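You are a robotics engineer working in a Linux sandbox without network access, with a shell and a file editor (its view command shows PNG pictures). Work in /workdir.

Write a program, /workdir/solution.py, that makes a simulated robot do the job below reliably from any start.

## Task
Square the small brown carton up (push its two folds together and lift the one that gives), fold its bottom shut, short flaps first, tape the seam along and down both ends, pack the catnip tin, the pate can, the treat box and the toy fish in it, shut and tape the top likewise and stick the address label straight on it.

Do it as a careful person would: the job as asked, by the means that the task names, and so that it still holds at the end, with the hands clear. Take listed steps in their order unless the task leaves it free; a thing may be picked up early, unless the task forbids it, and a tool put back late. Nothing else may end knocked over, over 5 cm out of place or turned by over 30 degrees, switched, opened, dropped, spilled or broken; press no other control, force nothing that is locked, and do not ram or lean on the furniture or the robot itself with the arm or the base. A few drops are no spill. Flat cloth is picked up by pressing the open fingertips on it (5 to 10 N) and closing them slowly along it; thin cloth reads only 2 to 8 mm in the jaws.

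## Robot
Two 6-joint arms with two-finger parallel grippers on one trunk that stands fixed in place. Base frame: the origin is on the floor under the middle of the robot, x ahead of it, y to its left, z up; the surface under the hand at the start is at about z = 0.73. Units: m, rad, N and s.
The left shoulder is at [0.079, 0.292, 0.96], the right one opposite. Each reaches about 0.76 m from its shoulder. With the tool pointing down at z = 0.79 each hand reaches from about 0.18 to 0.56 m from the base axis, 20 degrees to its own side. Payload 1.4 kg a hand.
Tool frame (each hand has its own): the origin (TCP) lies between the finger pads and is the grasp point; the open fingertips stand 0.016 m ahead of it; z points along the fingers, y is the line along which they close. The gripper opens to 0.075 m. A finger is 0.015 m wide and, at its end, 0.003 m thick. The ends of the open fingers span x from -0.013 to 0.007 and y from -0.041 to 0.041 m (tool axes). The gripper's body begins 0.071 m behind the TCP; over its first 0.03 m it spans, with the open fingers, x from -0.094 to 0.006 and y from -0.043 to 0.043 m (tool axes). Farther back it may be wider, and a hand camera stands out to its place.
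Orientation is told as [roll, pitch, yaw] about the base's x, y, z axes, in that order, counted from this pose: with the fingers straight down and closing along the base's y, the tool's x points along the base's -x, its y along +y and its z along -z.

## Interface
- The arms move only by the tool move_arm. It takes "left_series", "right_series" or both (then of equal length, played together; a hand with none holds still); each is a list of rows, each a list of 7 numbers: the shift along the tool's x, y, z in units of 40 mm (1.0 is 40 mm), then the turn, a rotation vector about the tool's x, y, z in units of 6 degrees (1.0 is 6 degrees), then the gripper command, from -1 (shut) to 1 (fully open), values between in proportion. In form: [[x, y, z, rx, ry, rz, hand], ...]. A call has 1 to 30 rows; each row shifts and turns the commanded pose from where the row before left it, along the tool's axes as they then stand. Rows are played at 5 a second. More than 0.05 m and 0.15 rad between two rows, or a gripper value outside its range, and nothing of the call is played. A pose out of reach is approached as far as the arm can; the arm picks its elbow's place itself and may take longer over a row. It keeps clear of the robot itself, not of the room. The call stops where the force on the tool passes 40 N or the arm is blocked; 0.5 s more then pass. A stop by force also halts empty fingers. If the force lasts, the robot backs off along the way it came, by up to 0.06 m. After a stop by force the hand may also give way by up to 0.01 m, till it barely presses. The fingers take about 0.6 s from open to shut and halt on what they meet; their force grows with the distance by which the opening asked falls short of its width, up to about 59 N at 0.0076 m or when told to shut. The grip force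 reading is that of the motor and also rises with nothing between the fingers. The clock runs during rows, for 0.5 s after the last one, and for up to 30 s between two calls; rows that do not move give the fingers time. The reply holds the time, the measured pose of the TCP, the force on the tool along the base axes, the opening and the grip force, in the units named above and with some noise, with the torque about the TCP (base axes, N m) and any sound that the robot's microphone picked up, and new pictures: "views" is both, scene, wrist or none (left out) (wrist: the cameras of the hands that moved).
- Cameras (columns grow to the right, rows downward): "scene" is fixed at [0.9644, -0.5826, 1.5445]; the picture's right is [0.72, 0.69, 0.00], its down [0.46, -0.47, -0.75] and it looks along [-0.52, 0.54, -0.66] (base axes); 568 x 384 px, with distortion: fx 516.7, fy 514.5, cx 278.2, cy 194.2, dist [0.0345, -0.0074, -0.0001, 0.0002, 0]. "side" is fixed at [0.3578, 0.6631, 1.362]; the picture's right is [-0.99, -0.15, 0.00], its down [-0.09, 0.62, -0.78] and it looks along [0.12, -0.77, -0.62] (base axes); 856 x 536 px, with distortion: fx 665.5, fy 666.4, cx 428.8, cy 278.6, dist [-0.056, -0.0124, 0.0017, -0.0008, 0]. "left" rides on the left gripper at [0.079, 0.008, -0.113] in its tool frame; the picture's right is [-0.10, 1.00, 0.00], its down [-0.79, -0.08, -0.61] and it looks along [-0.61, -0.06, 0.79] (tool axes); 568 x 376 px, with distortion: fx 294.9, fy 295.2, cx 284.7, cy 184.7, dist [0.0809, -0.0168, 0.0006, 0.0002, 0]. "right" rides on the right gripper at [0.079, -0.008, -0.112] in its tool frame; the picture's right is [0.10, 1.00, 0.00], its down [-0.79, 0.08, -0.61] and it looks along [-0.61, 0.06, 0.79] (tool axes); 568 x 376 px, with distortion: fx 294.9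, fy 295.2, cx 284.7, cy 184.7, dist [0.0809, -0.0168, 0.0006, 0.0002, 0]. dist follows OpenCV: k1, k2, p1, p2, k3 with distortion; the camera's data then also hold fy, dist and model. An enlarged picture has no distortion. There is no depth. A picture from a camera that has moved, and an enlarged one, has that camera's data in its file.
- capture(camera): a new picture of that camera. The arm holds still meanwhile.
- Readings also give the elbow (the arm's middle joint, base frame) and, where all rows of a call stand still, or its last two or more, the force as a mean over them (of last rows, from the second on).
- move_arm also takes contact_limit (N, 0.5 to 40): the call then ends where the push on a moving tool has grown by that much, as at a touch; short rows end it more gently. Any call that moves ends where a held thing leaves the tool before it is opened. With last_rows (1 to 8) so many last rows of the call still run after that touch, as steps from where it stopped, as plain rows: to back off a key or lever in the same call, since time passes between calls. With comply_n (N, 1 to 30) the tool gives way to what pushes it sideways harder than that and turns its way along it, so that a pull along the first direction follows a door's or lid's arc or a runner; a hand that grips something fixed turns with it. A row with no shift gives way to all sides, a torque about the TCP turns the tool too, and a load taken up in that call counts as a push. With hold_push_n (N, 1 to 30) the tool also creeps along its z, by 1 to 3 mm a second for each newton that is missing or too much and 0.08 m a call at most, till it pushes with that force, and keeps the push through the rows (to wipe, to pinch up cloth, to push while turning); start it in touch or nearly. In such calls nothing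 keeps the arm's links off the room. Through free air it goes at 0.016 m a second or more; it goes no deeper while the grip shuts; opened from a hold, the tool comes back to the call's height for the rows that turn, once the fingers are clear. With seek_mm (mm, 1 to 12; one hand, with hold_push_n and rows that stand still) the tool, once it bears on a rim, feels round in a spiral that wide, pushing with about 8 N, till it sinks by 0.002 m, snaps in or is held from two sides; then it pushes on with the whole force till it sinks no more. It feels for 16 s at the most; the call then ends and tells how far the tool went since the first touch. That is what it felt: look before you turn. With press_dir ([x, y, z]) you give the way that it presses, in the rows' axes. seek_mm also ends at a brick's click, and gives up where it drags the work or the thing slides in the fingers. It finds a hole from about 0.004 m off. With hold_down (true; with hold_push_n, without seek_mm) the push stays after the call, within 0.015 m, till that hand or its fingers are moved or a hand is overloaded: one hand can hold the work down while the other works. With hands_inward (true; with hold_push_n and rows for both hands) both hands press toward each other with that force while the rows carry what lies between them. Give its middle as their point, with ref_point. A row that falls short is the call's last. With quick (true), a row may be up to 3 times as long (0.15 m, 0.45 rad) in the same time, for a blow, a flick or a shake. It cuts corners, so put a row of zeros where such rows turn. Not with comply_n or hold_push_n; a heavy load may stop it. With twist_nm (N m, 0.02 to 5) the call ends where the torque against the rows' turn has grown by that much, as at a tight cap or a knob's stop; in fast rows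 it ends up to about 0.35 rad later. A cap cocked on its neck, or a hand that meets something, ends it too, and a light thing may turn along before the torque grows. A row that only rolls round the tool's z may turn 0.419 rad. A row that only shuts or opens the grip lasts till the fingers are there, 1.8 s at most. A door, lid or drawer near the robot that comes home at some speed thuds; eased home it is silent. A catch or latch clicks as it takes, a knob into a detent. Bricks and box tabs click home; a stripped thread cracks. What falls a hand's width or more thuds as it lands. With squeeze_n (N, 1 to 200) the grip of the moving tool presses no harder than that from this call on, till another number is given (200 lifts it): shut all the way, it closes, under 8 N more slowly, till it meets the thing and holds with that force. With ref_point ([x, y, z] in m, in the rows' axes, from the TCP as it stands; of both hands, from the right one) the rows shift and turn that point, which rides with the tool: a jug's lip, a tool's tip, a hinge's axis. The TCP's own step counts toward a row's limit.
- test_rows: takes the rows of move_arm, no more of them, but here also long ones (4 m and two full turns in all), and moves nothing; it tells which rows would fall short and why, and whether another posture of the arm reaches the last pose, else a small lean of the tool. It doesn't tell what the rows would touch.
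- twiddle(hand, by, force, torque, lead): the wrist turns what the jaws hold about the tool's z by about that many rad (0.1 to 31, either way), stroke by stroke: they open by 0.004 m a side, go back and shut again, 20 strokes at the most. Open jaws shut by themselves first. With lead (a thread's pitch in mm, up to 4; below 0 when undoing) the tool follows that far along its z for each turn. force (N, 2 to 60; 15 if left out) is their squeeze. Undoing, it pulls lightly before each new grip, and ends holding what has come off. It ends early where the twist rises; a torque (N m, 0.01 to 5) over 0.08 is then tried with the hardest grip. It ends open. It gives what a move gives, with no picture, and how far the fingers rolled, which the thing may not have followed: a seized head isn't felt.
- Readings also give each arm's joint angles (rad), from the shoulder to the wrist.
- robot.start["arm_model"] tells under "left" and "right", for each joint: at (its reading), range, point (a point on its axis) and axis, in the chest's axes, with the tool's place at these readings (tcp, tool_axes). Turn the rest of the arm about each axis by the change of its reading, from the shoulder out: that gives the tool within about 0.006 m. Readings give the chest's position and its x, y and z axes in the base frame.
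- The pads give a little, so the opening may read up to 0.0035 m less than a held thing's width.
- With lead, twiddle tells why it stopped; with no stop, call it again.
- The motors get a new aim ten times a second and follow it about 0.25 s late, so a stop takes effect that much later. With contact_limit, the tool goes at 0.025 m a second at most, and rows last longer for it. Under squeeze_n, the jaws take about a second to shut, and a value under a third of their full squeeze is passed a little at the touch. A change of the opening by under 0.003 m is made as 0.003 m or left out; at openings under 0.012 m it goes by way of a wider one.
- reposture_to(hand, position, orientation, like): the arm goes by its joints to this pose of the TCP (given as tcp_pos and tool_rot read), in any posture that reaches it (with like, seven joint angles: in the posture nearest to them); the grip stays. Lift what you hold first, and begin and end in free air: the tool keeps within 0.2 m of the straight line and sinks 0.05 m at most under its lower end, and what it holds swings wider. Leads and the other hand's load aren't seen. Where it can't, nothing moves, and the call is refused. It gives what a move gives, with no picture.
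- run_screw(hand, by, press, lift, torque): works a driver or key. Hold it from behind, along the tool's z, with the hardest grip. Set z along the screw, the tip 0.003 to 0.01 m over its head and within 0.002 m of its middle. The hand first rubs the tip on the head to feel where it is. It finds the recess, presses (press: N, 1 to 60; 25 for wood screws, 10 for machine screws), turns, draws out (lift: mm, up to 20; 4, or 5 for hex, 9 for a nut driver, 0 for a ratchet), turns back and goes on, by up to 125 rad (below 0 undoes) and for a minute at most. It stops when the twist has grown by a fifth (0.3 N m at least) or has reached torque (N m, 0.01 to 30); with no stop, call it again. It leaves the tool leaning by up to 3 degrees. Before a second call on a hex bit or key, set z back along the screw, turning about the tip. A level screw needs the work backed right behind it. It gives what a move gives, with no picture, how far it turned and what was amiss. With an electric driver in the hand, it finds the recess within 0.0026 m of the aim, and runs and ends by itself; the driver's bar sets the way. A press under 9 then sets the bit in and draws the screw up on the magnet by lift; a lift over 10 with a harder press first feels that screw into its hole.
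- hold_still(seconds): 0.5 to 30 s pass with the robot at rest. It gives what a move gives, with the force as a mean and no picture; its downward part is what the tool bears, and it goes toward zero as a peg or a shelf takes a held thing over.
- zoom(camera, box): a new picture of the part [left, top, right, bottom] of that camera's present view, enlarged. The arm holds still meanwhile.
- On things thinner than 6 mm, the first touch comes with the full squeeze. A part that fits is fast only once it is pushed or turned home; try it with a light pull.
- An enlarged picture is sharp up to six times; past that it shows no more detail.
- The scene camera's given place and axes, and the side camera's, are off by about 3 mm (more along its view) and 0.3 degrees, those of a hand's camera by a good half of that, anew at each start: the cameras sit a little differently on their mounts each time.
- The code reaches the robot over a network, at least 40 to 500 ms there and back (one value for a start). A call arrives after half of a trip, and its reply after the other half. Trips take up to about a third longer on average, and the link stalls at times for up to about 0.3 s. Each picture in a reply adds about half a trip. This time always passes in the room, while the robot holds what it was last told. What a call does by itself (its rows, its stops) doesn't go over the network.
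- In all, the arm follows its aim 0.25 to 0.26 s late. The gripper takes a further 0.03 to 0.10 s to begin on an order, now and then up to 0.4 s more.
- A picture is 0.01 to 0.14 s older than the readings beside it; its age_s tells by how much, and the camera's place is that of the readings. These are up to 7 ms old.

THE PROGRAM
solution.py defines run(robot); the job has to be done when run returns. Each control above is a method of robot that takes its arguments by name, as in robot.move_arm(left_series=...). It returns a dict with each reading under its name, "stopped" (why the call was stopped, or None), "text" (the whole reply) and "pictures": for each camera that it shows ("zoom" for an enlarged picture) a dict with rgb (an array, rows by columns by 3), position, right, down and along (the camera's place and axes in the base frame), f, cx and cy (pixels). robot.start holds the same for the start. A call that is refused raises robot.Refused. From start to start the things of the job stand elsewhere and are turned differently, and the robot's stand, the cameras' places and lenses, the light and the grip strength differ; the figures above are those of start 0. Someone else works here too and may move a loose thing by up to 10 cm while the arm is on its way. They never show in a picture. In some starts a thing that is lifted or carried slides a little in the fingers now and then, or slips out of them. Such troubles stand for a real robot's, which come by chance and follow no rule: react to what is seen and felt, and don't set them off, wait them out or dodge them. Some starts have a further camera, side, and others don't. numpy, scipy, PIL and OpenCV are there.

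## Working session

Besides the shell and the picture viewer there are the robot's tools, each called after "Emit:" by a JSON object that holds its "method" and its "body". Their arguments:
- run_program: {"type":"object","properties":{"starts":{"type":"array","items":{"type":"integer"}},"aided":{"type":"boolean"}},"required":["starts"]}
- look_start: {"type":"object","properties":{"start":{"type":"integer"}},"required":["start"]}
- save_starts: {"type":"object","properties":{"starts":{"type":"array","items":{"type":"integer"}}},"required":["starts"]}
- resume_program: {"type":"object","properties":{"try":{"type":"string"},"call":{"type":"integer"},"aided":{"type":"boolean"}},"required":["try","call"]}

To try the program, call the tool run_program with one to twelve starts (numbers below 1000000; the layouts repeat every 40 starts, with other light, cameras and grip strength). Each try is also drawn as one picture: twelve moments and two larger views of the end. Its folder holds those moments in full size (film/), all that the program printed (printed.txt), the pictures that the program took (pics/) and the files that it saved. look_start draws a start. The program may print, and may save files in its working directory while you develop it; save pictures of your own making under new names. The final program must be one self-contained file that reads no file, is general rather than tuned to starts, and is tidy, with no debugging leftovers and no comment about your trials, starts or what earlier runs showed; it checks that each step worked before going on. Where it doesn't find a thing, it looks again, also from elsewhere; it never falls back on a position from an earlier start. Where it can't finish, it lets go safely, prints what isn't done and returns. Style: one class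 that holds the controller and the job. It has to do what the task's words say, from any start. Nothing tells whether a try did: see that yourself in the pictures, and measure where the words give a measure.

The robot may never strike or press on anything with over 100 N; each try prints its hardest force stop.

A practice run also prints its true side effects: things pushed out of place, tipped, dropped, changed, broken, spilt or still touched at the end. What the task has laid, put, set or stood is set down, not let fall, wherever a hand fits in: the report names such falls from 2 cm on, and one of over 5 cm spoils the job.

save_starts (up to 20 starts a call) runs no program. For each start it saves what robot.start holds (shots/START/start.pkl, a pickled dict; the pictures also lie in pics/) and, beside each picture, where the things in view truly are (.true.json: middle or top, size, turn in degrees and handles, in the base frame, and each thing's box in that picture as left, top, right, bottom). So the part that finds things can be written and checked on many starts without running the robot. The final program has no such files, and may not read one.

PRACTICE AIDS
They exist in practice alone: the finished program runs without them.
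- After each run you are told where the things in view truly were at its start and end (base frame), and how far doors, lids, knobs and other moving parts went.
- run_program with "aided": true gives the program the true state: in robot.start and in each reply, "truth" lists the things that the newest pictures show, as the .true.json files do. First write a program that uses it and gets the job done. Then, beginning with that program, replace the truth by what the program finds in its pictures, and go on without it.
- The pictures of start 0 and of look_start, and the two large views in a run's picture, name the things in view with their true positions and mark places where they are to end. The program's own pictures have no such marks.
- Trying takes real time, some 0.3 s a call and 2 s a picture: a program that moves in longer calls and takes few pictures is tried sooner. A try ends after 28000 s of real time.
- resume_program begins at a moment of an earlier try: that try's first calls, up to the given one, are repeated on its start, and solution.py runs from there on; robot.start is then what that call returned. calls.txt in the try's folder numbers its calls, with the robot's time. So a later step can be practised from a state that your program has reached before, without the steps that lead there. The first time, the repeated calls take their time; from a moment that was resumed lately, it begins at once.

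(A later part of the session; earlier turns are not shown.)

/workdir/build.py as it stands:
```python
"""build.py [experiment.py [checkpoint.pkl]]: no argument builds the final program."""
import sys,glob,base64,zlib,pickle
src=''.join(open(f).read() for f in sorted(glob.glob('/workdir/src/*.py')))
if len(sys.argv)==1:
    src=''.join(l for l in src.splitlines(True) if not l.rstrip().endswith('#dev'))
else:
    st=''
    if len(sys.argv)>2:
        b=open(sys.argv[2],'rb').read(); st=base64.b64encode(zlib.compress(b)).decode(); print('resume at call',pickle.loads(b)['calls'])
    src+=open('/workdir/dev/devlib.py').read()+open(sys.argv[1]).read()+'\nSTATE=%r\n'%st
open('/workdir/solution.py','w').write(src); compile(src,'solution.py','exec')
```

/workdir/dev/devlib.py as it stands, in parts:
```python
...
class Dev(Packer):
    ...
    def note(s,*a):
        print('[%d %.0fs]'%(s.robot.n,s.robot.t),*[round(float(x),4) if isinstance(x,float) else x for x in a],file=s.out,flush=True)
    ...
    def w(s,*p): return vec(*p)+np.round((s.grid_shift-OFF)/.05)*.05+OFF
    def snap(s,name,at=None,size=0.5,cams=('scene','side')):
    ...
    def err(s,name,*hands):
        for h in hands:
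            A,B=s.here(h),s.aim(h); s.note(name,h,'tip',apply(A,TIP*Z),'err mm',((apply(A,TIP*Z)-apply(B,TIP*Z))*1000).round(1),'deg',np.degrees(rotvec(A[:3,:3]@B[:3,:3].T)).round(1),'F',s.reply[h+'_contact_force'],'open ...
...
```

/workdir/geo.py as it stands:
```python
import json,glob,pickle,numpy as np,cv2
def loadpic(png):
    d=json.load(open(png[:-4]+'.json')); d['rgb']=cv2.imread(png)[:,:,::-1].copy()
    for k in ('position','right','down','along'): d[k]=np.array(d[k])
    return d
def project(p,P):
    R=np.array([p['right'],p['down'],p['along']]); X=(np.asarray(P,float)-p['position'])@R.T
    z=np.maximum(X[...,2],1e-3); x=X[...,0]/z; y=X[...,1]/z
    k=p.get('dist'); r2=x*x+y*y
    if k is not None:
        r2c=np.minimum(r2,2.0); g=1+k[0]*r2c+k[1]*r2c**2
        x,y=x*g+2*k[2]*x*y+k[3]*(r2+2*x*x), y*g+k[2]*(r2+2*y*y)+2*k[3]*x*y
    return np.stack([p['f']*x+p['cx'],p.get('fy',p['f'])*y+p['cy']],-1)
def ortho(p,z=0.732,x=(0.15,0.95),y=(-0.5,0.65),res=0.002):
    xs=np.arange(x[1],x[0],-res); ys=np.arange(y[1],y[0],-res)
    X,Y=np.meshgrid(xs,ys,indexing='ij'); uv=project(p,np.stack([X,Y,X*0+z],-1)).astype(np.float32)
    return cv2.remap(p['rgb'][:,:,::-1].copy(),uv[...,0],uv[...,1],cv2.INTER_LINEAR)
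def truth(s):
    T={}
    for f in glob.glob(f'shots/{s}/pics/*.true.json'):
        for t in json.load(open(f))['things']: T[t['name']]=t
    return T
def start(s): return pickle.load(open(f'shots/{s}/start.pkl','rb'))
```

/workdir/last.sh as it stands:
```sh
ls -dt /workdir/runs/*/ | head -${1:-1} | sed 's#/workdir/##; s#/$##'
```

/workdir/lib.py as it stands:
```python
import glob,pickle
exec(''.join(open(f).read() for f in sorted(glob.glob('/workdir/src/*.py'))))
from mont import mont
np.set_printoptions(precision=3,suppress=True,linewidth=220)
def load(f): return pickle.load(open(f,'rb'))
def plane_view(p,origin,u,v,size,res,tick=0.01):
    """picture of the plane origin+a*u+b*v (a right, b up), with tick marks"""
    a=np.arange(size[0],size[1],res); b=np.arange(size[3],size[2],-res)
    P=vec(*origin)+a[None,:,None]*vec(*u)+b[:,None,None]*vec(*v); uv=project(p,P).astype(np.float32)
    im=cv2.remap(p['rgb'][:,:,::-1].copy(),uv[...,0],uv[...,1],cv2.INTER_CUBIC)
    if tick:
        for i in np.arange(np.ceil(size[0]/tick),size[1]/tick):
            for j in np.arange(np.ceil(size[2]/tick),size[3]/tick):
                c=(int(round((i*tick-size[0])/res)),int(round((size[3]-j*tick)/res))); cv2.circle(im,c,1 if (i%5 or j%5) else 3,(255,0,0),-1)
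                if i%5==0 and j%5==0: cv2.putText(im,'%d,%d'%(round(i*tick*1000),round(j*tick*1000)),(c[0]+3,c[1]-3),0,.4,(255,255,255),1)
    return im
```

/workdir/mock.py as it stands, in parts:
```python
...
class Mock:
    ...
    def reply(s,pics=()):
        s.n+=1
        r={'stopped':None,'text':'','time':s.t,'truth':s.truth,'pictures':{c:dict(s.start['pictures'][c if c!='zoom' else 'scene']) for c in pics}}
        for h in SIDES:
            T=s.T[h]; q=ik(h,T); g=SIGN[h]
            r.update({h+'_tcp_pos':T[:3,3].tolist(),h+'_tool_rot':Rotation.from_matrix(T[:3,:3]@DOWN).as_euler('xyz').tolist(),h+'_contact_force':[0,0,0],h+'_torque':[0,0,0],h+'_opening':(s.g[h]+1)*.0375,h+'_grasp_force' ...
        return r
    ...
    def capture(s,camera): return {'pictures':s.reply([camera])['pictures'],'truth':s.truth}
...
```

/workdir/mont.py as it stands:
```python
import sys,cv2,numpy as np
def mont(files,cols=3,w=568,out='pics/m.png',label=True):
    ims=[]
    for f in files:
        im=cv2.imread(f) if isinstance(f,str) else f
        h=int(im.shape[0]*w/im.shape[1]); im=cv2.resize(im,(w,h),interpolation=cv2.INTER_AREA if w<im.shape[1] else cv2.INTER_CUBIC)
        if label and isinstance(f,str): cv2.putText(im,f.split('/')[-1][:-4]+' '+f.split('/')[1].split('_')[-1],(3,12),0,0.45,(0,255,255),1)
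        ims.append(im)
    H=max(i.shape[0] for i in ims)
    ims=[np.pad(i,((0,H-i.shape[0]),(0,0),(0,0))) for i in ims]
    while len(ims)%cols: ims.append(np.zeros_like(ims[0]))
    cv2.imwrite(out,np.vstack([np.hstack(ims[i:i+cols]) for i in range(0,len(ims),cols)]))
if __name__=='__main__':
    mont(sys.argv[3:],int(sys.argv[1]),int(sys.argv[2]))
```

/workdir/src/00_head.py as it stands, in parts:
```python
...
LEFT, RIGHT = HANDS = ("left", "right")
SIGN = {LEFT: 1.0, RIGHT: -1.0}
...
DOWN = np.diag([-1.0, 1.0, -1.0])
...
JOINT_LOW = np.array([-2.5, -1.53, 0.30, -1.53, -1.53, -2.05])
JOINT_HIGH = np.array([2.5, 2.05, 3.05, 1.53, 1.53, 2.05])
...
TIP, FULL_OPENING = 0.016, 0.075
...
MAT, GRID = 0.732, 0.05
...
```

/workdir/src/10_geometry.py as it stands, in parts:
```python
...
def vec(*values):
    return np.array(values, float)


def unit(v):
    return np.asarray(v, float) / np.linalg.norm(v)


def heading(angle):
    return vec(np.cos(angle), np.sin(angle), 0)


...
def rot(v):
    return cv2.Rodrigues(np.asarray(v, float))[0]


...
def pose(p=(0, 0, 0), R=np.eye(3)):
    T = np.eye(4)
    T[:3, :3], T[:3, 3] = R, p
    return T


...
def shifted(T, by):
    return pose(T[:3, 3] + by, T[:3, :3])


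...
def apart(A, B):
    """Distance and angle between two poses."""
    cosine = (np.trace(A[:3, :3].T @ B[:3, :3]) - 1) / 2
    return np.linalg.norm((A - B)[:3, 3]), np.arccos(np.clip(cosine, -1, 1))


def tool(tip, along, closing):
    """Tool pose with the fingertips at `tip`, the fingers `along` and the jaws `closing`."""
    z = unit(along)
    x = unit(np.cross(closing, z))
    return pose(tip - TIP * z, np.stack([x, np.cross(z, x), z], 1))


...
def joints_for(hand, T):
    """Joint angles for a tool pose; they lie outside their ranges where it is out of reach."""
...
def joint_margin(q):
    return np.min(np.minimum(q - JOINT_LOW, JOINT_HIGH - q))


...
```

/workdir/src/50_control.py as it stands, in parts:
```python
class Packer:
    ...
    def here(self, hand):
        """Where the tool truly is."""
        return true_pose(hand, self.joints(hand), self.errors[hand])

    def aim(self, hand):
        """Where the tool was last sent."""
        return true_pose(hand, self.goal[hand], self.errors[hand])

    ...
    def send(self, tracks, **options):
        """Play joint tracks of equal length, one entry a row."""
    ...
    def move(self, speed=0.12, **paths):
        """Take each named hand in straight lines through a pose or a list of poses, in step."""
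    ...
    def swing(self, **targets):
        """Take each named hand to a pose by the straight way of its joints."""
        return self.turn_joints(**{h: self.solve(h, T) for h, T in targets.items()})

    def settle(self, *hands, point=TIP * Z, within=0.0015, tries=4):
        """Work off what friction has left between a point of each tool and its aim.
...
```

View /workdir/pics/m.png

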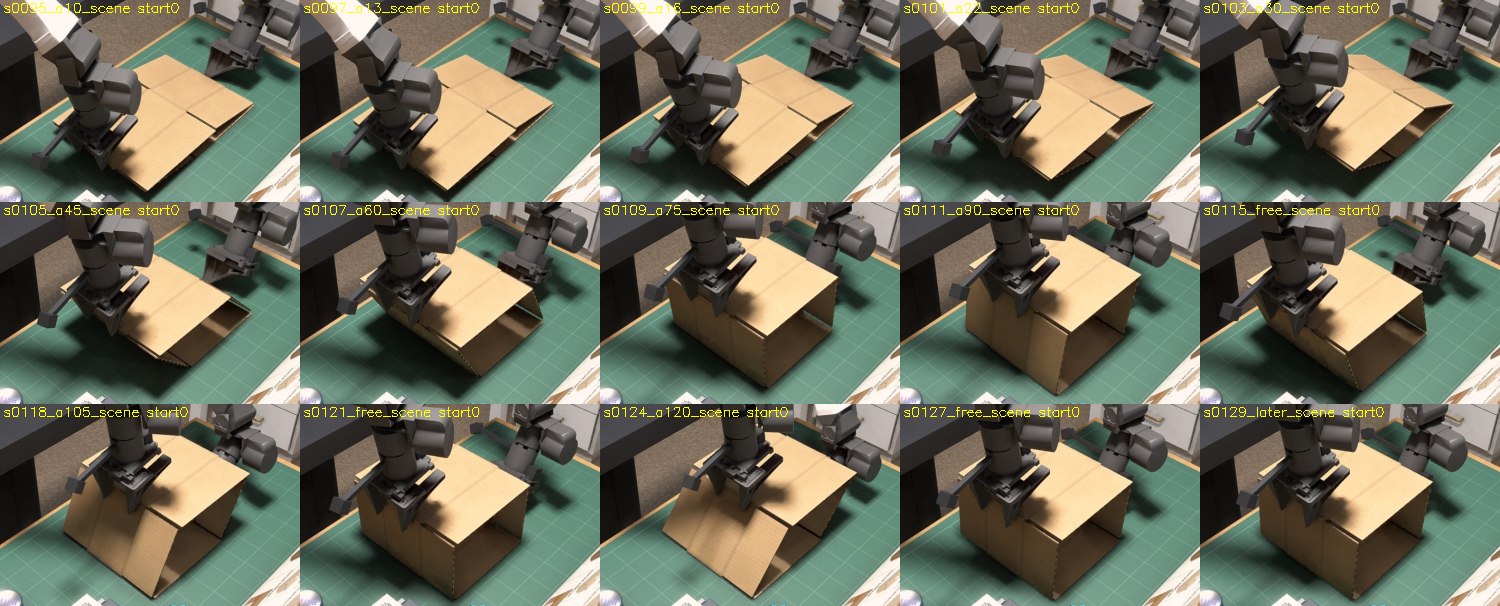

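```bash
cd /workdir
cat > dev/search1.py <<'EOF'
import sys; sys.path.insert(0,'/workdir')
from lib import *
ROLLER=vec(.238,-.033,0)
def gun_pose(C,psi,s,h,tau):
    d=heading(psi); gx=-(Z*np.cos(tau)+d*np.sin(tau)); gy=-(d*np.cos(tau)-Z*np.sin(tau)); R=np.stack([gx,gy,np.cross(gx,gy)],1)
    return pose(C+s*d+h*Z-R@ROLLER,R)
def grip(g,x=.02): return pose((x,0,-.004),rot(-g*Y)@DOWN)
D=np.radians
def path(t1): return [(-.119,-.05,D(t1)),(-.119,0,D(t1+5)),(-.08,.012,D(t1+10)),(.0,.012,D(50)),(.105,.012,D(60)),(.119,-.075,D(60)),(.119,-.075,D(28))]
if __name__=='__main__':
  for g in (25,35,45):
    print('gamma',g,'pick',[round(joint_margin(joints_for(LEFT,pose((x,.33,.761))@grip(D(g)))),2) for x in (.28,.32,.4,.5)])
    for psi in (90,105,120,135,150,165,180):
        o=''
        for x,y in ((.38,0),(.38,.15),(.45,.05),(.52,0),(.52,.15)):
            o+=' | '
            for top in (.835,.91):
                Q=np.array([joints_for(LEFT,gun_pose(vec(x,y,top),D(psi),*p)@grip(D(g))) for p in path(0)]); M=np.minimum(Q-JOINT_LOW,JOINT_HIGH-Q); i,j=np.unravel_index(M.argmin(),M.shape); o+='%5.2f p%dj%d '%(M.min(),i,j)
        print(psi,o)
EOF
python3 dev/search1.py
```

```text
gamma 25 pick [np.float64(0.31), np.float64(0.48), np.float64(0.82), np.float64(1.29)]
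90  | -0.50 p5j3 -0.43 p6j5  | -0.79 p6j5 -0.79 p6j5  | -0.57 p6j5 -0.57 p6j5  | -0.53 p6j5 -0.53 p6j5  | -0.72 p6j5 -0.72 p6j5 
105  | -2.54 p5j1 -0.63 p0j2  | -0.57 p6j5 -0.57 p6j5  | -0.63 p5j3 -0.35 p6j5  | -0.78 p0j2 -1.01 p0j2  | -0.55 p6j5 -0.55 p6j5 
120  | -1.10 p0j2 -1.29 p0j2  | -1.68 p5j1 -0.38 p5j1  | -1.44 p5j3 -1.05 p0j2  | -1.42 p0j2 -1.57 p0j2  | -0.48 p5j3 -0.33 p6j5 
135  | -1.52 p0j2 -1.65 p0j2  | -0.16 p4j3 -0.70 p1j3  | -1.41 p0j2 -1.55 p0j2  | -1.88 p0j2 -1.99 p0j2  | -1.00 p0j2 -1.20 p0j2 
150  | -1.77 p0j2 -1.87 p0j2  | -0.99 p1j3 -1.26 p1j3  | -1.75 p0j2 -1.86 p0j2  | -2.20 p0j2 -2.29 p0j2  | -1.54 p0j2 -1.67 p0j2 
165  | -1.91 p0j2 -2.02 p1j3  | -1.37 p1j3 -1.59 p1j3  | -1.95 p0j2 -2.05 p0j2  | -2.40 p0j2 -2.48 p0j2  | -1.87 p0j2 -1.97 p0j2 
180  | -1.99 p1j3 -2.15 p1j3  | -1.60 p1j3 -1.80 p1j3  | -2.07 p0j2 -2.15 p0j2  | -2.51 p0j2 -2.58 p0j2  | -2.07 p0j2 -2.16 p0j2 
gamma 35 pick [np.float64(0.15), np.float64(0.3), np.float64(0.64), np.float64(1.1)]
90  | -0.45 p6j5 -0.45 p6j5  | -1.03 p5j5 -1.03 p5j5  | -0.61 p6j5 -0.61 p6j5  | -0.55 p6j5 -0.62 p1j2  | -0.81 p6j5 -0.81 p6j5 
105  | -1.54 p5j1 -0.85 p0j2  | -0.85 p5j5 -0.85 p5j5  | -0.33 p6j5 -0.52 p1j2  | -1.01 p0j2 -1.23 p0j2  | -0.59 p6j5 -0.59 p6j5 
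120  | -1.13 p0j2 -1.33 p0j2  | -1.03 p5j5 -1.03 p5j5  | -1.40 p5j1 -1.18 p0j2  | -1.51 p0j2 -1.67 p0j2  | -0.31 p6j5 -0.75 p0j2 
135  | -1.49 p0j2 -1.65 p0j2  | -0.32 p4j3 -0.79 p4j3  | -1.41 p0j2 -1.58 p0j2  | -1.89 p0j2 -2.02 p0j2  | -1.11 p0j2 -1.32 p0j2 
150  | -1.73 p0j2 -1.86 p0j2  | -0.85 p1j3 -1.15 p1j3  | -1.71 p0j2 -1.85 p0j2  | -2.17 p0j2 -2.28 p0j2  | -1.54 p0j2 -1.69 p0j2 
165  | -1.86 p0j2 -1.98 p0j2  | -1.20 p1j3 -1.44 p1j3  | -1.91 p0j2 -2.03 p0j2  | -2.36 p0j2 -2.46 p0j2  | -1.83 p0j2 -1.96 p0j2 
180  | -1.93 p0j2 -2.05 p1j2  | -1.43 p1j3 -1.65 p1j3  | -2.03 p0j2 -2.14 p0j2  | -2.47 p0j2 -2.56 p0j2  | -2.03 p0j2 -2.14 p0j2 
gamma 45 pick [np.float64(-0.01), np.float64(0.15), np.float64(0.48), np.float64(0.92)]
90  | -0.49 p6j5 -0.49 p6j5  | -1.09 p6j5 -1.09 p6j5  | -0.68 p6j5 -0.68 p6j5  | -0.59 p6j5 -0.96 p1j2  | -0.93 p6j5 -0.93 p6j5 
105  | -0.66 p0j2 -1.01 p0j2  | -0.92 p4j5 -0.92 p4j5  | -0.36 p6j5 -0.83 p1j2  | -1.18 p0j2 -1.40 p0j2  | -0.65 p6j5 -0.65 p6j5 
120  | -1.17 p0j2 -1.39 p0j2  | -0.79 p4j5 -0.79 p4j5  | -1.05 p0j2 -1.29 p0j2  | -1.60 p0j2 -1.76 p0j2  | -0.64 p0j2 -0.99 p0j2 
135  | -1.48 p0j2 -1.66 p0j2  | -0.54 p4j0 -0.88 p4j3  | -1.43 p0j2 -1.62 p0j2  | -1.91 p0j2 -2.05 p0j2  | -1.20 p0j2 -1.42 p0j2 
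150  | -1.69 p0j2 -1.84 p0j2  | -0.81 p0j2 -1.12 p1j2  | -1.69 p0j2 -1.85 p0j2  | -2.15 p0j2 -2.28 p0j2  | -1.56 p0j2 -1.73 p0j2 
165  | -1.82 p0j2 -1.96 p0j2  | -1.10 p0j2 -1.34 p1j2  | -1.87 p0j2 -2.01 p0j2  | -2.32 p0j2 -2.43 p0j2  | -1.81 p0j2 -1.96 p0j2 
180  | -1.87 p0j2 -2.02 p1j2  | -1.28 p1j3 -1.52 p1j3  | -1.97 p0j2 -2.11 p0j2  | -2.42 p0j2 -2.52 p0j2  | -1.98 p0j2 -2.12 p0j2 
```

```bash
cd /workdir && cat > dev/search2.py <<'EOF'
import sys; sys.path.insert(0,'/workdir')
from dev.search1 import *
def dense(P): 
    P=np.array(P); return np.vstack([np.linspace(a,b,2,endpoint=False) for a,b in zip(P,P[1:])]+[P[-1:]])
P=dense(path(0))
def score(h,G,C,psi):
    Q=np.array([joints_for(h,gun_pose(C,D(psi),*p)@G) for p in P]); return np.minimum(Q-JOINT_LOW,JOINT_HIGH-Q).min()
for h in HANDS:
  for name,pre,flip,gs in (('nat',0,0,(-30,0,20,45,70,90,135,180)),('flip',0,1,(-20,0,20,45,70,90,135)),('side',90,0,(0,45,90,135,180)),('sideflip',90,1,(0,45,90,135,180))):
    for g in gs:
        G=pose((.02,0,0),rot(D(pre)*X)@rot(-D(g)*Y)@DOWN@rot(flip*np.pi*Z)); o=''; best=-9
        for C in ((.38,.0,.835),(.45,.1,.835),(.38,.0,.91),(.45,.1,.91)):
            S=np.array([score(h,G,vec(*C),psi) for psi in range(0,360,15)]); o+=' | %5.2f @%3d n%d'%(S.max(),15*S.argmax(),(S>.05).sum()); best=max(best,S.max())
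        if best>-.1: print(h,name,g,o)
EOF
python3 dev/search2.py
```

```text
left nat 135  |  0.41 @195 n2 |  0.41 @210 n2 |  0.24 @210 n1 |  0.19 @225 n1
left nat 180  |  0.43 @240 n3 |  0.44 @255 n3 |  0.51 @240 n5 |  0.52 @255 n5
left flip -20  | -0.30 @ 45 n0 | -0.31 @ 60 n0 |  0.09 @ 15 n2 |  0.09 @ 30 n2
left flip 0  |  0.39 @ 30 n3 |  0.38 @ 45 n4 |  0.53 @ 45 n5 |  0.54 @ 60 n5
left flip 20  |  0.48 @ 60 n5 |  0.47 @ 75 n5 |  0.56 @ 75 n4 |  0.59 @ 90 n4
left flip 45  |  0.39 @ 75 n2 |  0.38 @ 90 n2 |  0.33 @ 60 n1 |  0.31 @ 75 n1
right nat 135  |  0.39 @285 n2 | -0.74 @300 n0 |  0.33 @300 n1 | -1.16 @300 n0
right nat 180  |  0.39 @330 n3 |  0.54 @315 n3 |  0.53 @315 n5 |  0.72 @315 n4
right flip -20  | -0.33 @135 n0 |  0.00 @135 n0 |  0.10 @105 n2 |  0.24 @135 n3
right flip 0  |  0.43 @120 n3 |  0.57 @135 n3 |  0.51 @120 n5 |  0.75 @135 n3
right flip 20  |  0.52 @150 n4 |  0.70 @150 n3 |  0.52 @150 n5 |  0.58 @150 n2
right flip 45  |  0.41 @165 n2 | -0.70 @150 n0 |  0.24 @150 n1 | -1.14 @150 n0
```

```bash
cd /workdir
cat >> dev/devlib.py <<'EOF'
def carton_truth(s,cams=('scene','side')):
    for c in cams: s.robot.capture(camera=c)
    T={k.replace('small brown carton','').strip():t for k,t in s.robot.truth.items() if t['call']>s.robot.n-len(cams)}
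    th=[t['now'] if k!='back wall' else 180-t['now'] for k,t in T.items() if k.endswith('wall')]; th=np.radians(th[0] if th else 90); c,n,t=np.cos(th),np.sin(th),.00175
    W=dict(front=vec(0,0,0),left=vec(.105-.075*c+t*n,.075*n+t*(1+c),0),right=vec(-.105-.075*c-t*n,.075*n+t*(1-c),0),back=vec(-.15*c,.15*n+2*t,0)); m=sum(W.values())/4; P=[];Q=[]
    for k,e in T.items():
        a=(k or 'front wall').split()
        if a[-1]=='wall': P.append(W[a[0]]-m); Q.append(e['centre'])
        if a[-1]=='flap': P.append(W[a[0]]-m+Z*(1 if a[1]=='top' else -1)*(.0507 if a[0] in('front','back') else .047)); Q.append(e['pivot'])
    P,Q=np.array(P),np.array(Q); R=Rotation.align_vectors(Q-Q.mean(0),P-P.mean(0))[0].as_matrix()
    return pose(s.w(*(Q.mean(0)-R@P.mean(0))),R),th
Dev.carton_truth=carton_truth
EOF
cat > dev/e7.py <<'EOF'
def experiment(s):
    def tipedge(p,side,t):
        n=-side*Y; T=tool(p,n*np.sin(t)-Z*np.cos(t),Y)@pose((.003,0,0)); return shifted(T,-.003*(n*np.cos(t)+Z*np.sin(t)))
    def force(f): s.push={LEFT:(-f*Y-(1+f/8)*Z,TIP*Z),RIGHT:(f*Y,TIP*Z)}
    s.opening={LEFT:0,RIGHT:0}
    for tl,tr,z in ((.6,.5,.009),(.6,.5,.011),(.6,.5,.013),(.6,.5,.007),(.6,.7,.010),(.8,.7,.010)):
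        K,_=s.carton_truth(('scene',)); A=vec(K[0,3],K[1,3]+.18,MAT); B=A-.36*Y
        TL=tipedge(A+.001*Z,1,tl); T=tipedge(B+z*Z,-1,tr); s.push={LEFT:None,RIGHT:None}
        if z==.009: s.swing(left=shifted(TL,vec(0,.015,.07)),right=shifted(T,vec(0,-.015,.07)))
        s.move(left=shifted(TL,vec(0,.012,.008)),right=shifted(T,vec(0,-.015,0)))
        s.move(.03,left=shifted(TL,.006*Y),right=shifted(T,-.005*Y)); s.settle(RIGHT,within=.001)
        s.move(.03,left=TL,right=T); o=[]; e=(s.here(RIGHT)-T)[2,3]
        for f in (4,8,11,14,17,20,23,26):
            force(f); s.send({h:[s.goal[h]]*2 for h in HANDS})
            if f==8: s.move(.03,right=shifted(T,.015*Z))
            lost=max(apart(s.here(h),s.aim(h))[0] for h in HANDS)>.025
            if f>8 or lost: o.append((f,round(np.degrees(s.carton_truth(('scene',))[1])),s.robot.truth['small brown carton']['tilt']))
            if lost or o and o[-1][1]>4: break
        s.note(tl,tr,z,'z err',e,'lost' if lost else '',o[-2:],s.reply['right_contact_force'])
        for f in (f*.5,0): force(f); s.send({h:[s.goal[h]]*2 for h in HANDS})
        s.push={LEFT:None,RIGHT:None}
        s.move(left=shifted(TL,vec(0,.02,0.005)),right=shifted(T,vec(0,-.025,0.01)))
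EOF
python3 build.py dev/e7.py runs/013_start0/ck_lab.pkl && python3 mock.py | tail -3 && tail -1 /tmp/mock/notes.txt
```

```text
resume at call 77
mock ok 91 calls 83 s
[165 80s] 0.8 0.7 0.01 z err -0.0089 lost [(8, 2, 0)] [0, 0, 0]
```

Emit:
{"method": "resume_program", "body": {"try": "013_start0", "call": 77, "aided": true}}

```text
start 0: the program ran to its end; ended at 220 s after 106 calls; force stops 0; side effects: craft tape gun on the floor; picture: runs/017_start0/film.png
truly, at the start (base frame, m): small brown carton middle [0.46, 0.14, 0.734], turned -90.0 degrees; catnip tin middle [0.368, -0.196, 0.75], turned 91.0 degrees; small brown carton inside top [0.415, 0.14, 0.81], turned -90.0 degrees; pate can middle [0.418, -0.288, 0.747], turned -147.0 degrees; treat box middle [0.448, -0.195, 0.748], turned -87.0 degrees; toy fish middle [0.657, -0.101, 0.743], turned -46.0 degrees; address label middle [0.59, -0.24, 0.807], turned -90.0 degrees; small brown carton left bottom flap middle [0.375, 0.17, 0.74], turned to 0.0 degrees (shut 90.0, open 0.0); small brown carton front bottom flap middle [0.371, 0.14, 0.734], turned to 0.0 degrees (shut 90.0, open 0.0); small brown carton left wall middle [0.46, 0.17, 0.74], turned to 2.0 degrees (shut 90.0, open 0.0); small brown carton back bottom flap middle [0.371, -0.01, 0.743], turned to 0.0 degrees (shut 90.0, open 0.0); small brown carton left top flap middle [0.545, 0.17, 0.74], turned to 0.0 degrees (shut 90.0, open 0.0); small brown carton front top flap middle [0.549, 0.14, 0.734], turned to 0.0 degrees (shut 90.0, open 0.0); small brown carton back wall middle [0.46, -0.01, 0.743], turned to 178.0 degrees (shut 90.0, open 0.0); small brown carton right bottom flap middle [0.375, -0.04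, 0.736], turned to -0.0 degrees (shut 90.0, open 0.0); red tape gun middle [0.489, 0.344, 0.761], turned 2.0 degrees
truly, at the end (base frame, m): small brown carton middle [0.435, 0.059, 0.734], turned -84.0 degrees; catnip tin middle [0.295, -0.402, 0.748], turned 91.0 degrees; small brown carton inside top [0.391, 0.055, 0.81], turned -84.0 degrees; pate can middle [0.418, -0.288, 0.747], turned -147.0 degrees; treat box middle [0.396, -0.419, 0.746], turned -87.0 degrees; toy fish middle [0.657, -0.101, 0.743], turned -46.0 degrees; address label middle [0.504, -0.269, 0.738], turned -81.0 degrees; small brown carton left wall middle [0.432, 0.089, 0.74], turned to 2.0 degrees (shut 90.0, open 0.0); small brown carton right wall middle [0.453, -0.12, 0.736], turned to 2.0 degrees (shut 90.0, open 0.0); small brown carton left top flap middle [0.517, 0.098, 0.74], turned to 0.0 degrees (shut 90.0, open 0.0); small brown carton right bottom flap middle [0.369, -0.128, 0.736], turned to -0.0 degrees (shut 90.0, open 0.0); small brown carton back wall middle [0.45, -0.09, 0.743], turned to 178.0 degrees (shut 90.0, open 0.0); small brown carton left bottom flap middle [0.348, 0.081, 0.74], turned to 0.0 degrees (shut 90.0, open 0.0); small brown carton front top flap middle [0.524, 0.068, 0.734], turned to 0.2 degrees (shut 90.0, open 0.0); small brown carton back bottom flap middle [0.362, -0.099, 0.743], turned to 0.0 degrees (shut 90.0, open 0.0); label feeder middle [0.616, -0.241, 0.769], turned -90.0 degrees
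truly, parts that move: small brown carton left bottom flap turns from 90 (shut) to 0 (open) degrees: 0 at the start, 0 to 0 on the way, 0 at the end; small brown carton front bottom flap turns from 90 (shut) to 0 (open) degrees: 0 at the start, 0 to 0 on the way, 0 at the end; small brown carton left wall turns from 90 (shut) to 0 (open) degrees: 2 at the start, 2 to 8.8 on the way, 2 at the end; small brown carton back bottom flap turns from 90 (shut) to 0 (open) degrees: 0 at the start, 0 to 0 on the way, 0 at the end; small brown carton left top flap turns from 90 (shut) to 0 (open) degrees: 0 at the start, 0 to 0 on the way, 0 at the end; small brown carton front top flap turns from 90 (shut) to 0 (open) degrees: 0 at the start, 0 to 0.2 on the way, 0.2 at the end; small brown carton back wall turns from 90 (shut) to 0 (open) degrees: 178 at the start, 171.2 to 178 on the way, 178 at the end; small brown carton right bottom flap turns from 90 (shut) to 0 (open) degrees: -0 at the start, -0 to -0 on the way, -0 at the end
```

```bash
cd /workdir && cat $(sh last.sh)/notes.txt | cut -c1-200
```

```text
[90 146s] 0.6 0.5 0.009 z err 0.0018 lost [(8, 2, 2)] [0.4, 0.8, -1.9]
[105 158s] 0.6 0.5 0.011 z err 0.0081 lost [(8, 2, 0)] [0.3, 0.2, -1.6]
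[123 172s] 0.6 0.5 0.013 z err 0.0099 lost [(11, 2, 0), (14, 2, 1)] [1.0, 0.2, -1.1]
[147 190s] 0.6 0.5 0.007 z err 0.0015  [(20, 2, 2), (23, 8, 0)] [1.9, -21.8, 0.5]
[165 205s] 0.6 0.7 0.01 z err 0.0008  [(11, 2, 2), (14, 6, 0)] [1.5, -12.9, 0.1]
[180 217s] 0.8 0.7 0.01 z err 0.0016 lost [(8, 2, 0)] [2.7, -0.1, -1.8]
```

```bash
cd /workdir
cat > dev/steps.py <<'EOF'
def square(s,A,B):
    u=unit(A-B); v=np.cross(u,Z)
    L2=lambda p,t:tool(p+.003*u-.002*Z,-u*np.sin(t)-Z*np.cos(t),u)@pose((.003,0,0))
    R2=lambda p,t:tool(p-.008*u,u*np.sin(t)-Z*np.cos(t),-v)
    def force(f,d=u): s.push={LEFT:(-f*(d@u)*u-(1+f/8)*Z,TIP*Z),RIGHT:(f*d,.008*Z)}
    s.opening={LEFT:0,RIGHT:.06}; TL=L2(A,.6); T=R2(B,.3)
    s.swing(left=shifted(TL,.015*u+.07*Z),right=shifted(T,-.015*u+.07*Z))
    s.move(left=shifted(TL,.012*u+.008*Z),right=shifted(T,-.012*u+.005*Z)); s.settle(*HANDS)
    s.move(.03,left=[shifted(TL,.01*u),TL],right=[shifted(T,-.01*u),T])
    for f in (4,8,16,22,27):
        force(f); s.send({h:[s.goal[h]]*2 for h in HANDS})
        if f==8: s.move(.03,right=shifted(T,.015*Z))
    def at(a,f,back=0):
        t=np.radians(a); PA=A-.7*u*.15*(1-np.cos(min(t,1.57))); PB=PA-(.21+.15*np.cos(t))*u+.15*np.sin(t)*Z; force(f,unit(PA-PB))
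        s.move(.05,left=L2(PA+back*u,max(.6,t-1.0)),right=R2(PB-(.006+a*.0001)*Z-back*u,.3-min(a,90)/90*.15))
    for a,f in ((10,26),(16,20),(22,16),(30,13),(45,10),(60,7),(75,5),(90,4),(108,3)): at(a,f)
    at(90,0,.012); s.push={LEFT:None,RIGHT:None}
    s.move(left=shifted(s.aim(LEFT),.01*u+.06*Z),right=shifted(s.aim(RIGHT),-.03*u))
def clamp_pose(c,u,h,p,gap,beta=.9):
    n=-SIGN[h]*u; a=np.cross(u,Z)*np.sin(p)+Z*np.cos(p)
    return tool(c-n*(.1085+gap),n*np.sin(beta)+a*np.cos(beta),np.cross(a,n))
def tumble(s,K,p0,p1,off,end):
    u=unit(K[:3,0]*[1,1,0]); u=u*np.sign(u[1]); c=K[:3,3]; s.opening={h:.05 for h in HANDS}
    G={h:clamp_pose(c+off,u,h,p0,.003) for h in HANDS}
    s.move(**{h:[shifted(G[h],SIGN[h]*u*.04+.04*Z),shifted(G[h],SIGN[h]*u*.012)] for h in HANDS}); s.settle(*HANDS)
    s.move(.03,**G); s.push={h:(-SIGN[h]*u*5,TIP*Z) for h in HANDS}; s.send({h:[s.goal[h]]*2 for h in HANDS}); s.err('clamp',*HANDS)
    top=max(c[2],end[2])+.03
    M=[pose((0,0,.03))]+[pose(np.r_[(c+t*(end-c))[:2],MAT+.165],rot(u*(p1-p0)*t))@pose(-c) for t in np.linspace(0.1,.9,5)]+[pose(end+z*Z,rot(u*(p1-p0)))@pose(-c) for z in (.02,.002)]
    s.move(.06,**{h:[m@G[h] for m in M[:4]] for h in HANDS}); s.snap('mid',c+.05*Z,.6,('scene',))
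    s.move(.06,**{h:[m@G[h] for m in M[4:]] for h in HANDS}); s.err('set',*HANDS); s.snap('set',c+.05*Z,.6,('scene',))
    s.push={h:None for h in HANDS}; s.move(.05,**{h:shifted(s.aim(h),SIGN[h]*u*.025) for h in HANDS})
EOF
sed -i "s#src+=open('/workdir/dev/devlib.py').read()+#src+=open('/workdir/dev/devlib.py').read()+open('/workdir/dev/steps.py').read()+#" build.py
cat > dev/e8.py <<'EOF'
def experiment(s):
    s.watch=('',); D=np.radians
    # turn the gun, clear two items
    G=pose(s.w(.43,.324,.757),rot(.035*Z)@DOWN); s.opening={LEFT:.06,RIGHT:.075}
    s.swing(left=shifted(G,.12*Z),right=pose(s.w(.4,-.2,.9),DOWN))
    for p,yaw,to in (((.368,-.196,.753),0,(.33,-.4,.752)),((.448,-.195,.753),.05,(.43,-.42,.752))):
        T=pose(s.w(*p),rot(yaw*Z)@DOWN); U=pose(s.w(*to),T[:3,:3])
        s.move(right=shifted(T,.06*Z)); s.settle(RIGHT); s.move(.05,right=T); s.grip(10,right=0); s.move(right=[shifted(T,.06*Z),shifted(U,.06*Z),U]); s.grip(right=.075); s.move(right=shifted(U,.1*Z))
    s.move(left=shifted(G,.05*Z)); s.settle(LEFT); s.move(.05,left=G); s.grip(left=0)
    s.load[LEFT]=(4*Z,vec(-.07,0,0)); c=s.w(.525,.355,0)
    M=[pose(c+t*vec(-.14,0,0)+z*Z,rot(-t*1.57*Z))@pose(-c) for t,z in ((0,.02),(.33,.02),(.66,.02),(1,.02),(1,.001))]
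    s.move(.08,left=[m@G for m in M]); s.load[LEFT]=None; s.grip(left=.06); s.move(left=shifted(s.aim(LEFT),.1*Z))
    s.watch=('','red tape gun'); s.snap('gun',(.45,.25,.76),.6,('scene',))
EOF
python3 - <<'EOF'
import geo,cv2,numpy as np
from mont import mont
ims=[]
for n in range(0,40,2):
    st=geo.start(n); T=geo.truth(n); g=T['red tape gun']['centre']
    im=geo.ortho(st['pictures']['scene'],x=(g[0]-.26,g[0]+.36),y=(g[1]-.82,g[1]+.16),res=.0031); cv2.putText(im,str(n),(2,14),0,.5,(0,255,255),1); ims.append(im)
cv2.imwrite('pics/m.png',np.vstack([np.hstack([i[:199,:316] for i in ims[r*5:r*5+5]]) for r in range(4)]))
EOF
```

```text
Traceback (most recent call last):
  File "<stdin>", line 5, in <module>
KeyError: 'red tape gun'
```

View /workdir/pics/m.png

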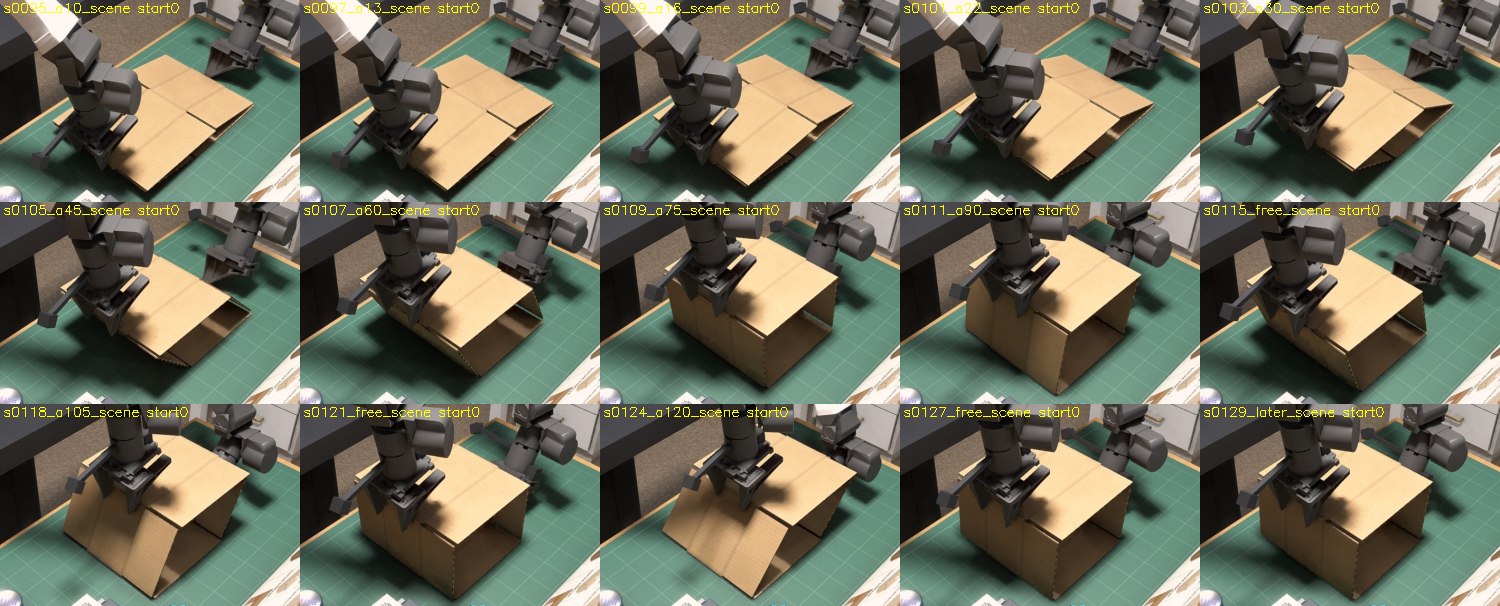

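```bash
cd /workdir && python3 - <<'EOF'
import geo,cv2,numpy as np,collections
print(collections.Counter(k for n in range(40) for k in geo.truth(n) if 'carton' not in k))
ims=[]
for n in range(40):
    T=geo.truth(n); g=[t['centre'] for k,t in T.items() if 'gun' in k]
    if not g or len(ims)==15: continue
    st=geo.start(n); g=g[0]
    im=geo.ortho(st['pictures']['scene'],x=(g[0]-.26,g[0]+.36),y=(g[1]-.82,g[1]+.16),res=.0031); cv2.putText(im,'%d %.2f %.2f'%(n,g[0],g[1]),(2,14),0,.5,(0,255,255),1); ims.append(im)
cv2.imwrite('pics/m.png',np.vstack([np.hstack([i[:199,:316] for i in ims[r*5:r*5+5]]) for r in range(3)]))
EOF
```

```text
Counter({'catnip tin': 40, 'pate can': 40, 'treat box': 40, 'toy fish': 40, 'address label': 40, 'red tape gun': 9, 'label feeder': 8})Traceback (most recent call last):
  File "<stdin>", line 9, in <module>
    return _nx.concatenate(arrs, 1, dtype=dtype, casting=casting)
           ~~~~~~~~~~~~~~~^^^^^^^^^^^^^^^^^^^^^^^^^^^^^^^^^^^^^^^
ValueError: need at least one array to concatenate
```

```bash
cd /workdir && python3 - <<'EOF'
import geo,cv2,numpy as np
ims=[]
for n in range(1,21):
    st=geo.start(n)
    im=geo.ortho(st['pictures']['scene'],x=(.13,.85),y=(-.48,.66),res=.0036); cv2.putText(im,'%d'%n,(2,14),0,.5,(0,255,255),1); ims.append(im)
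cv2.imwrite('pics/m.png',np.vstack([np.hstack([i[:199,:316] for i in ims[r*5:r*5+5]]) for r in range(4)]))
EOF
```

```text
(no output)
```

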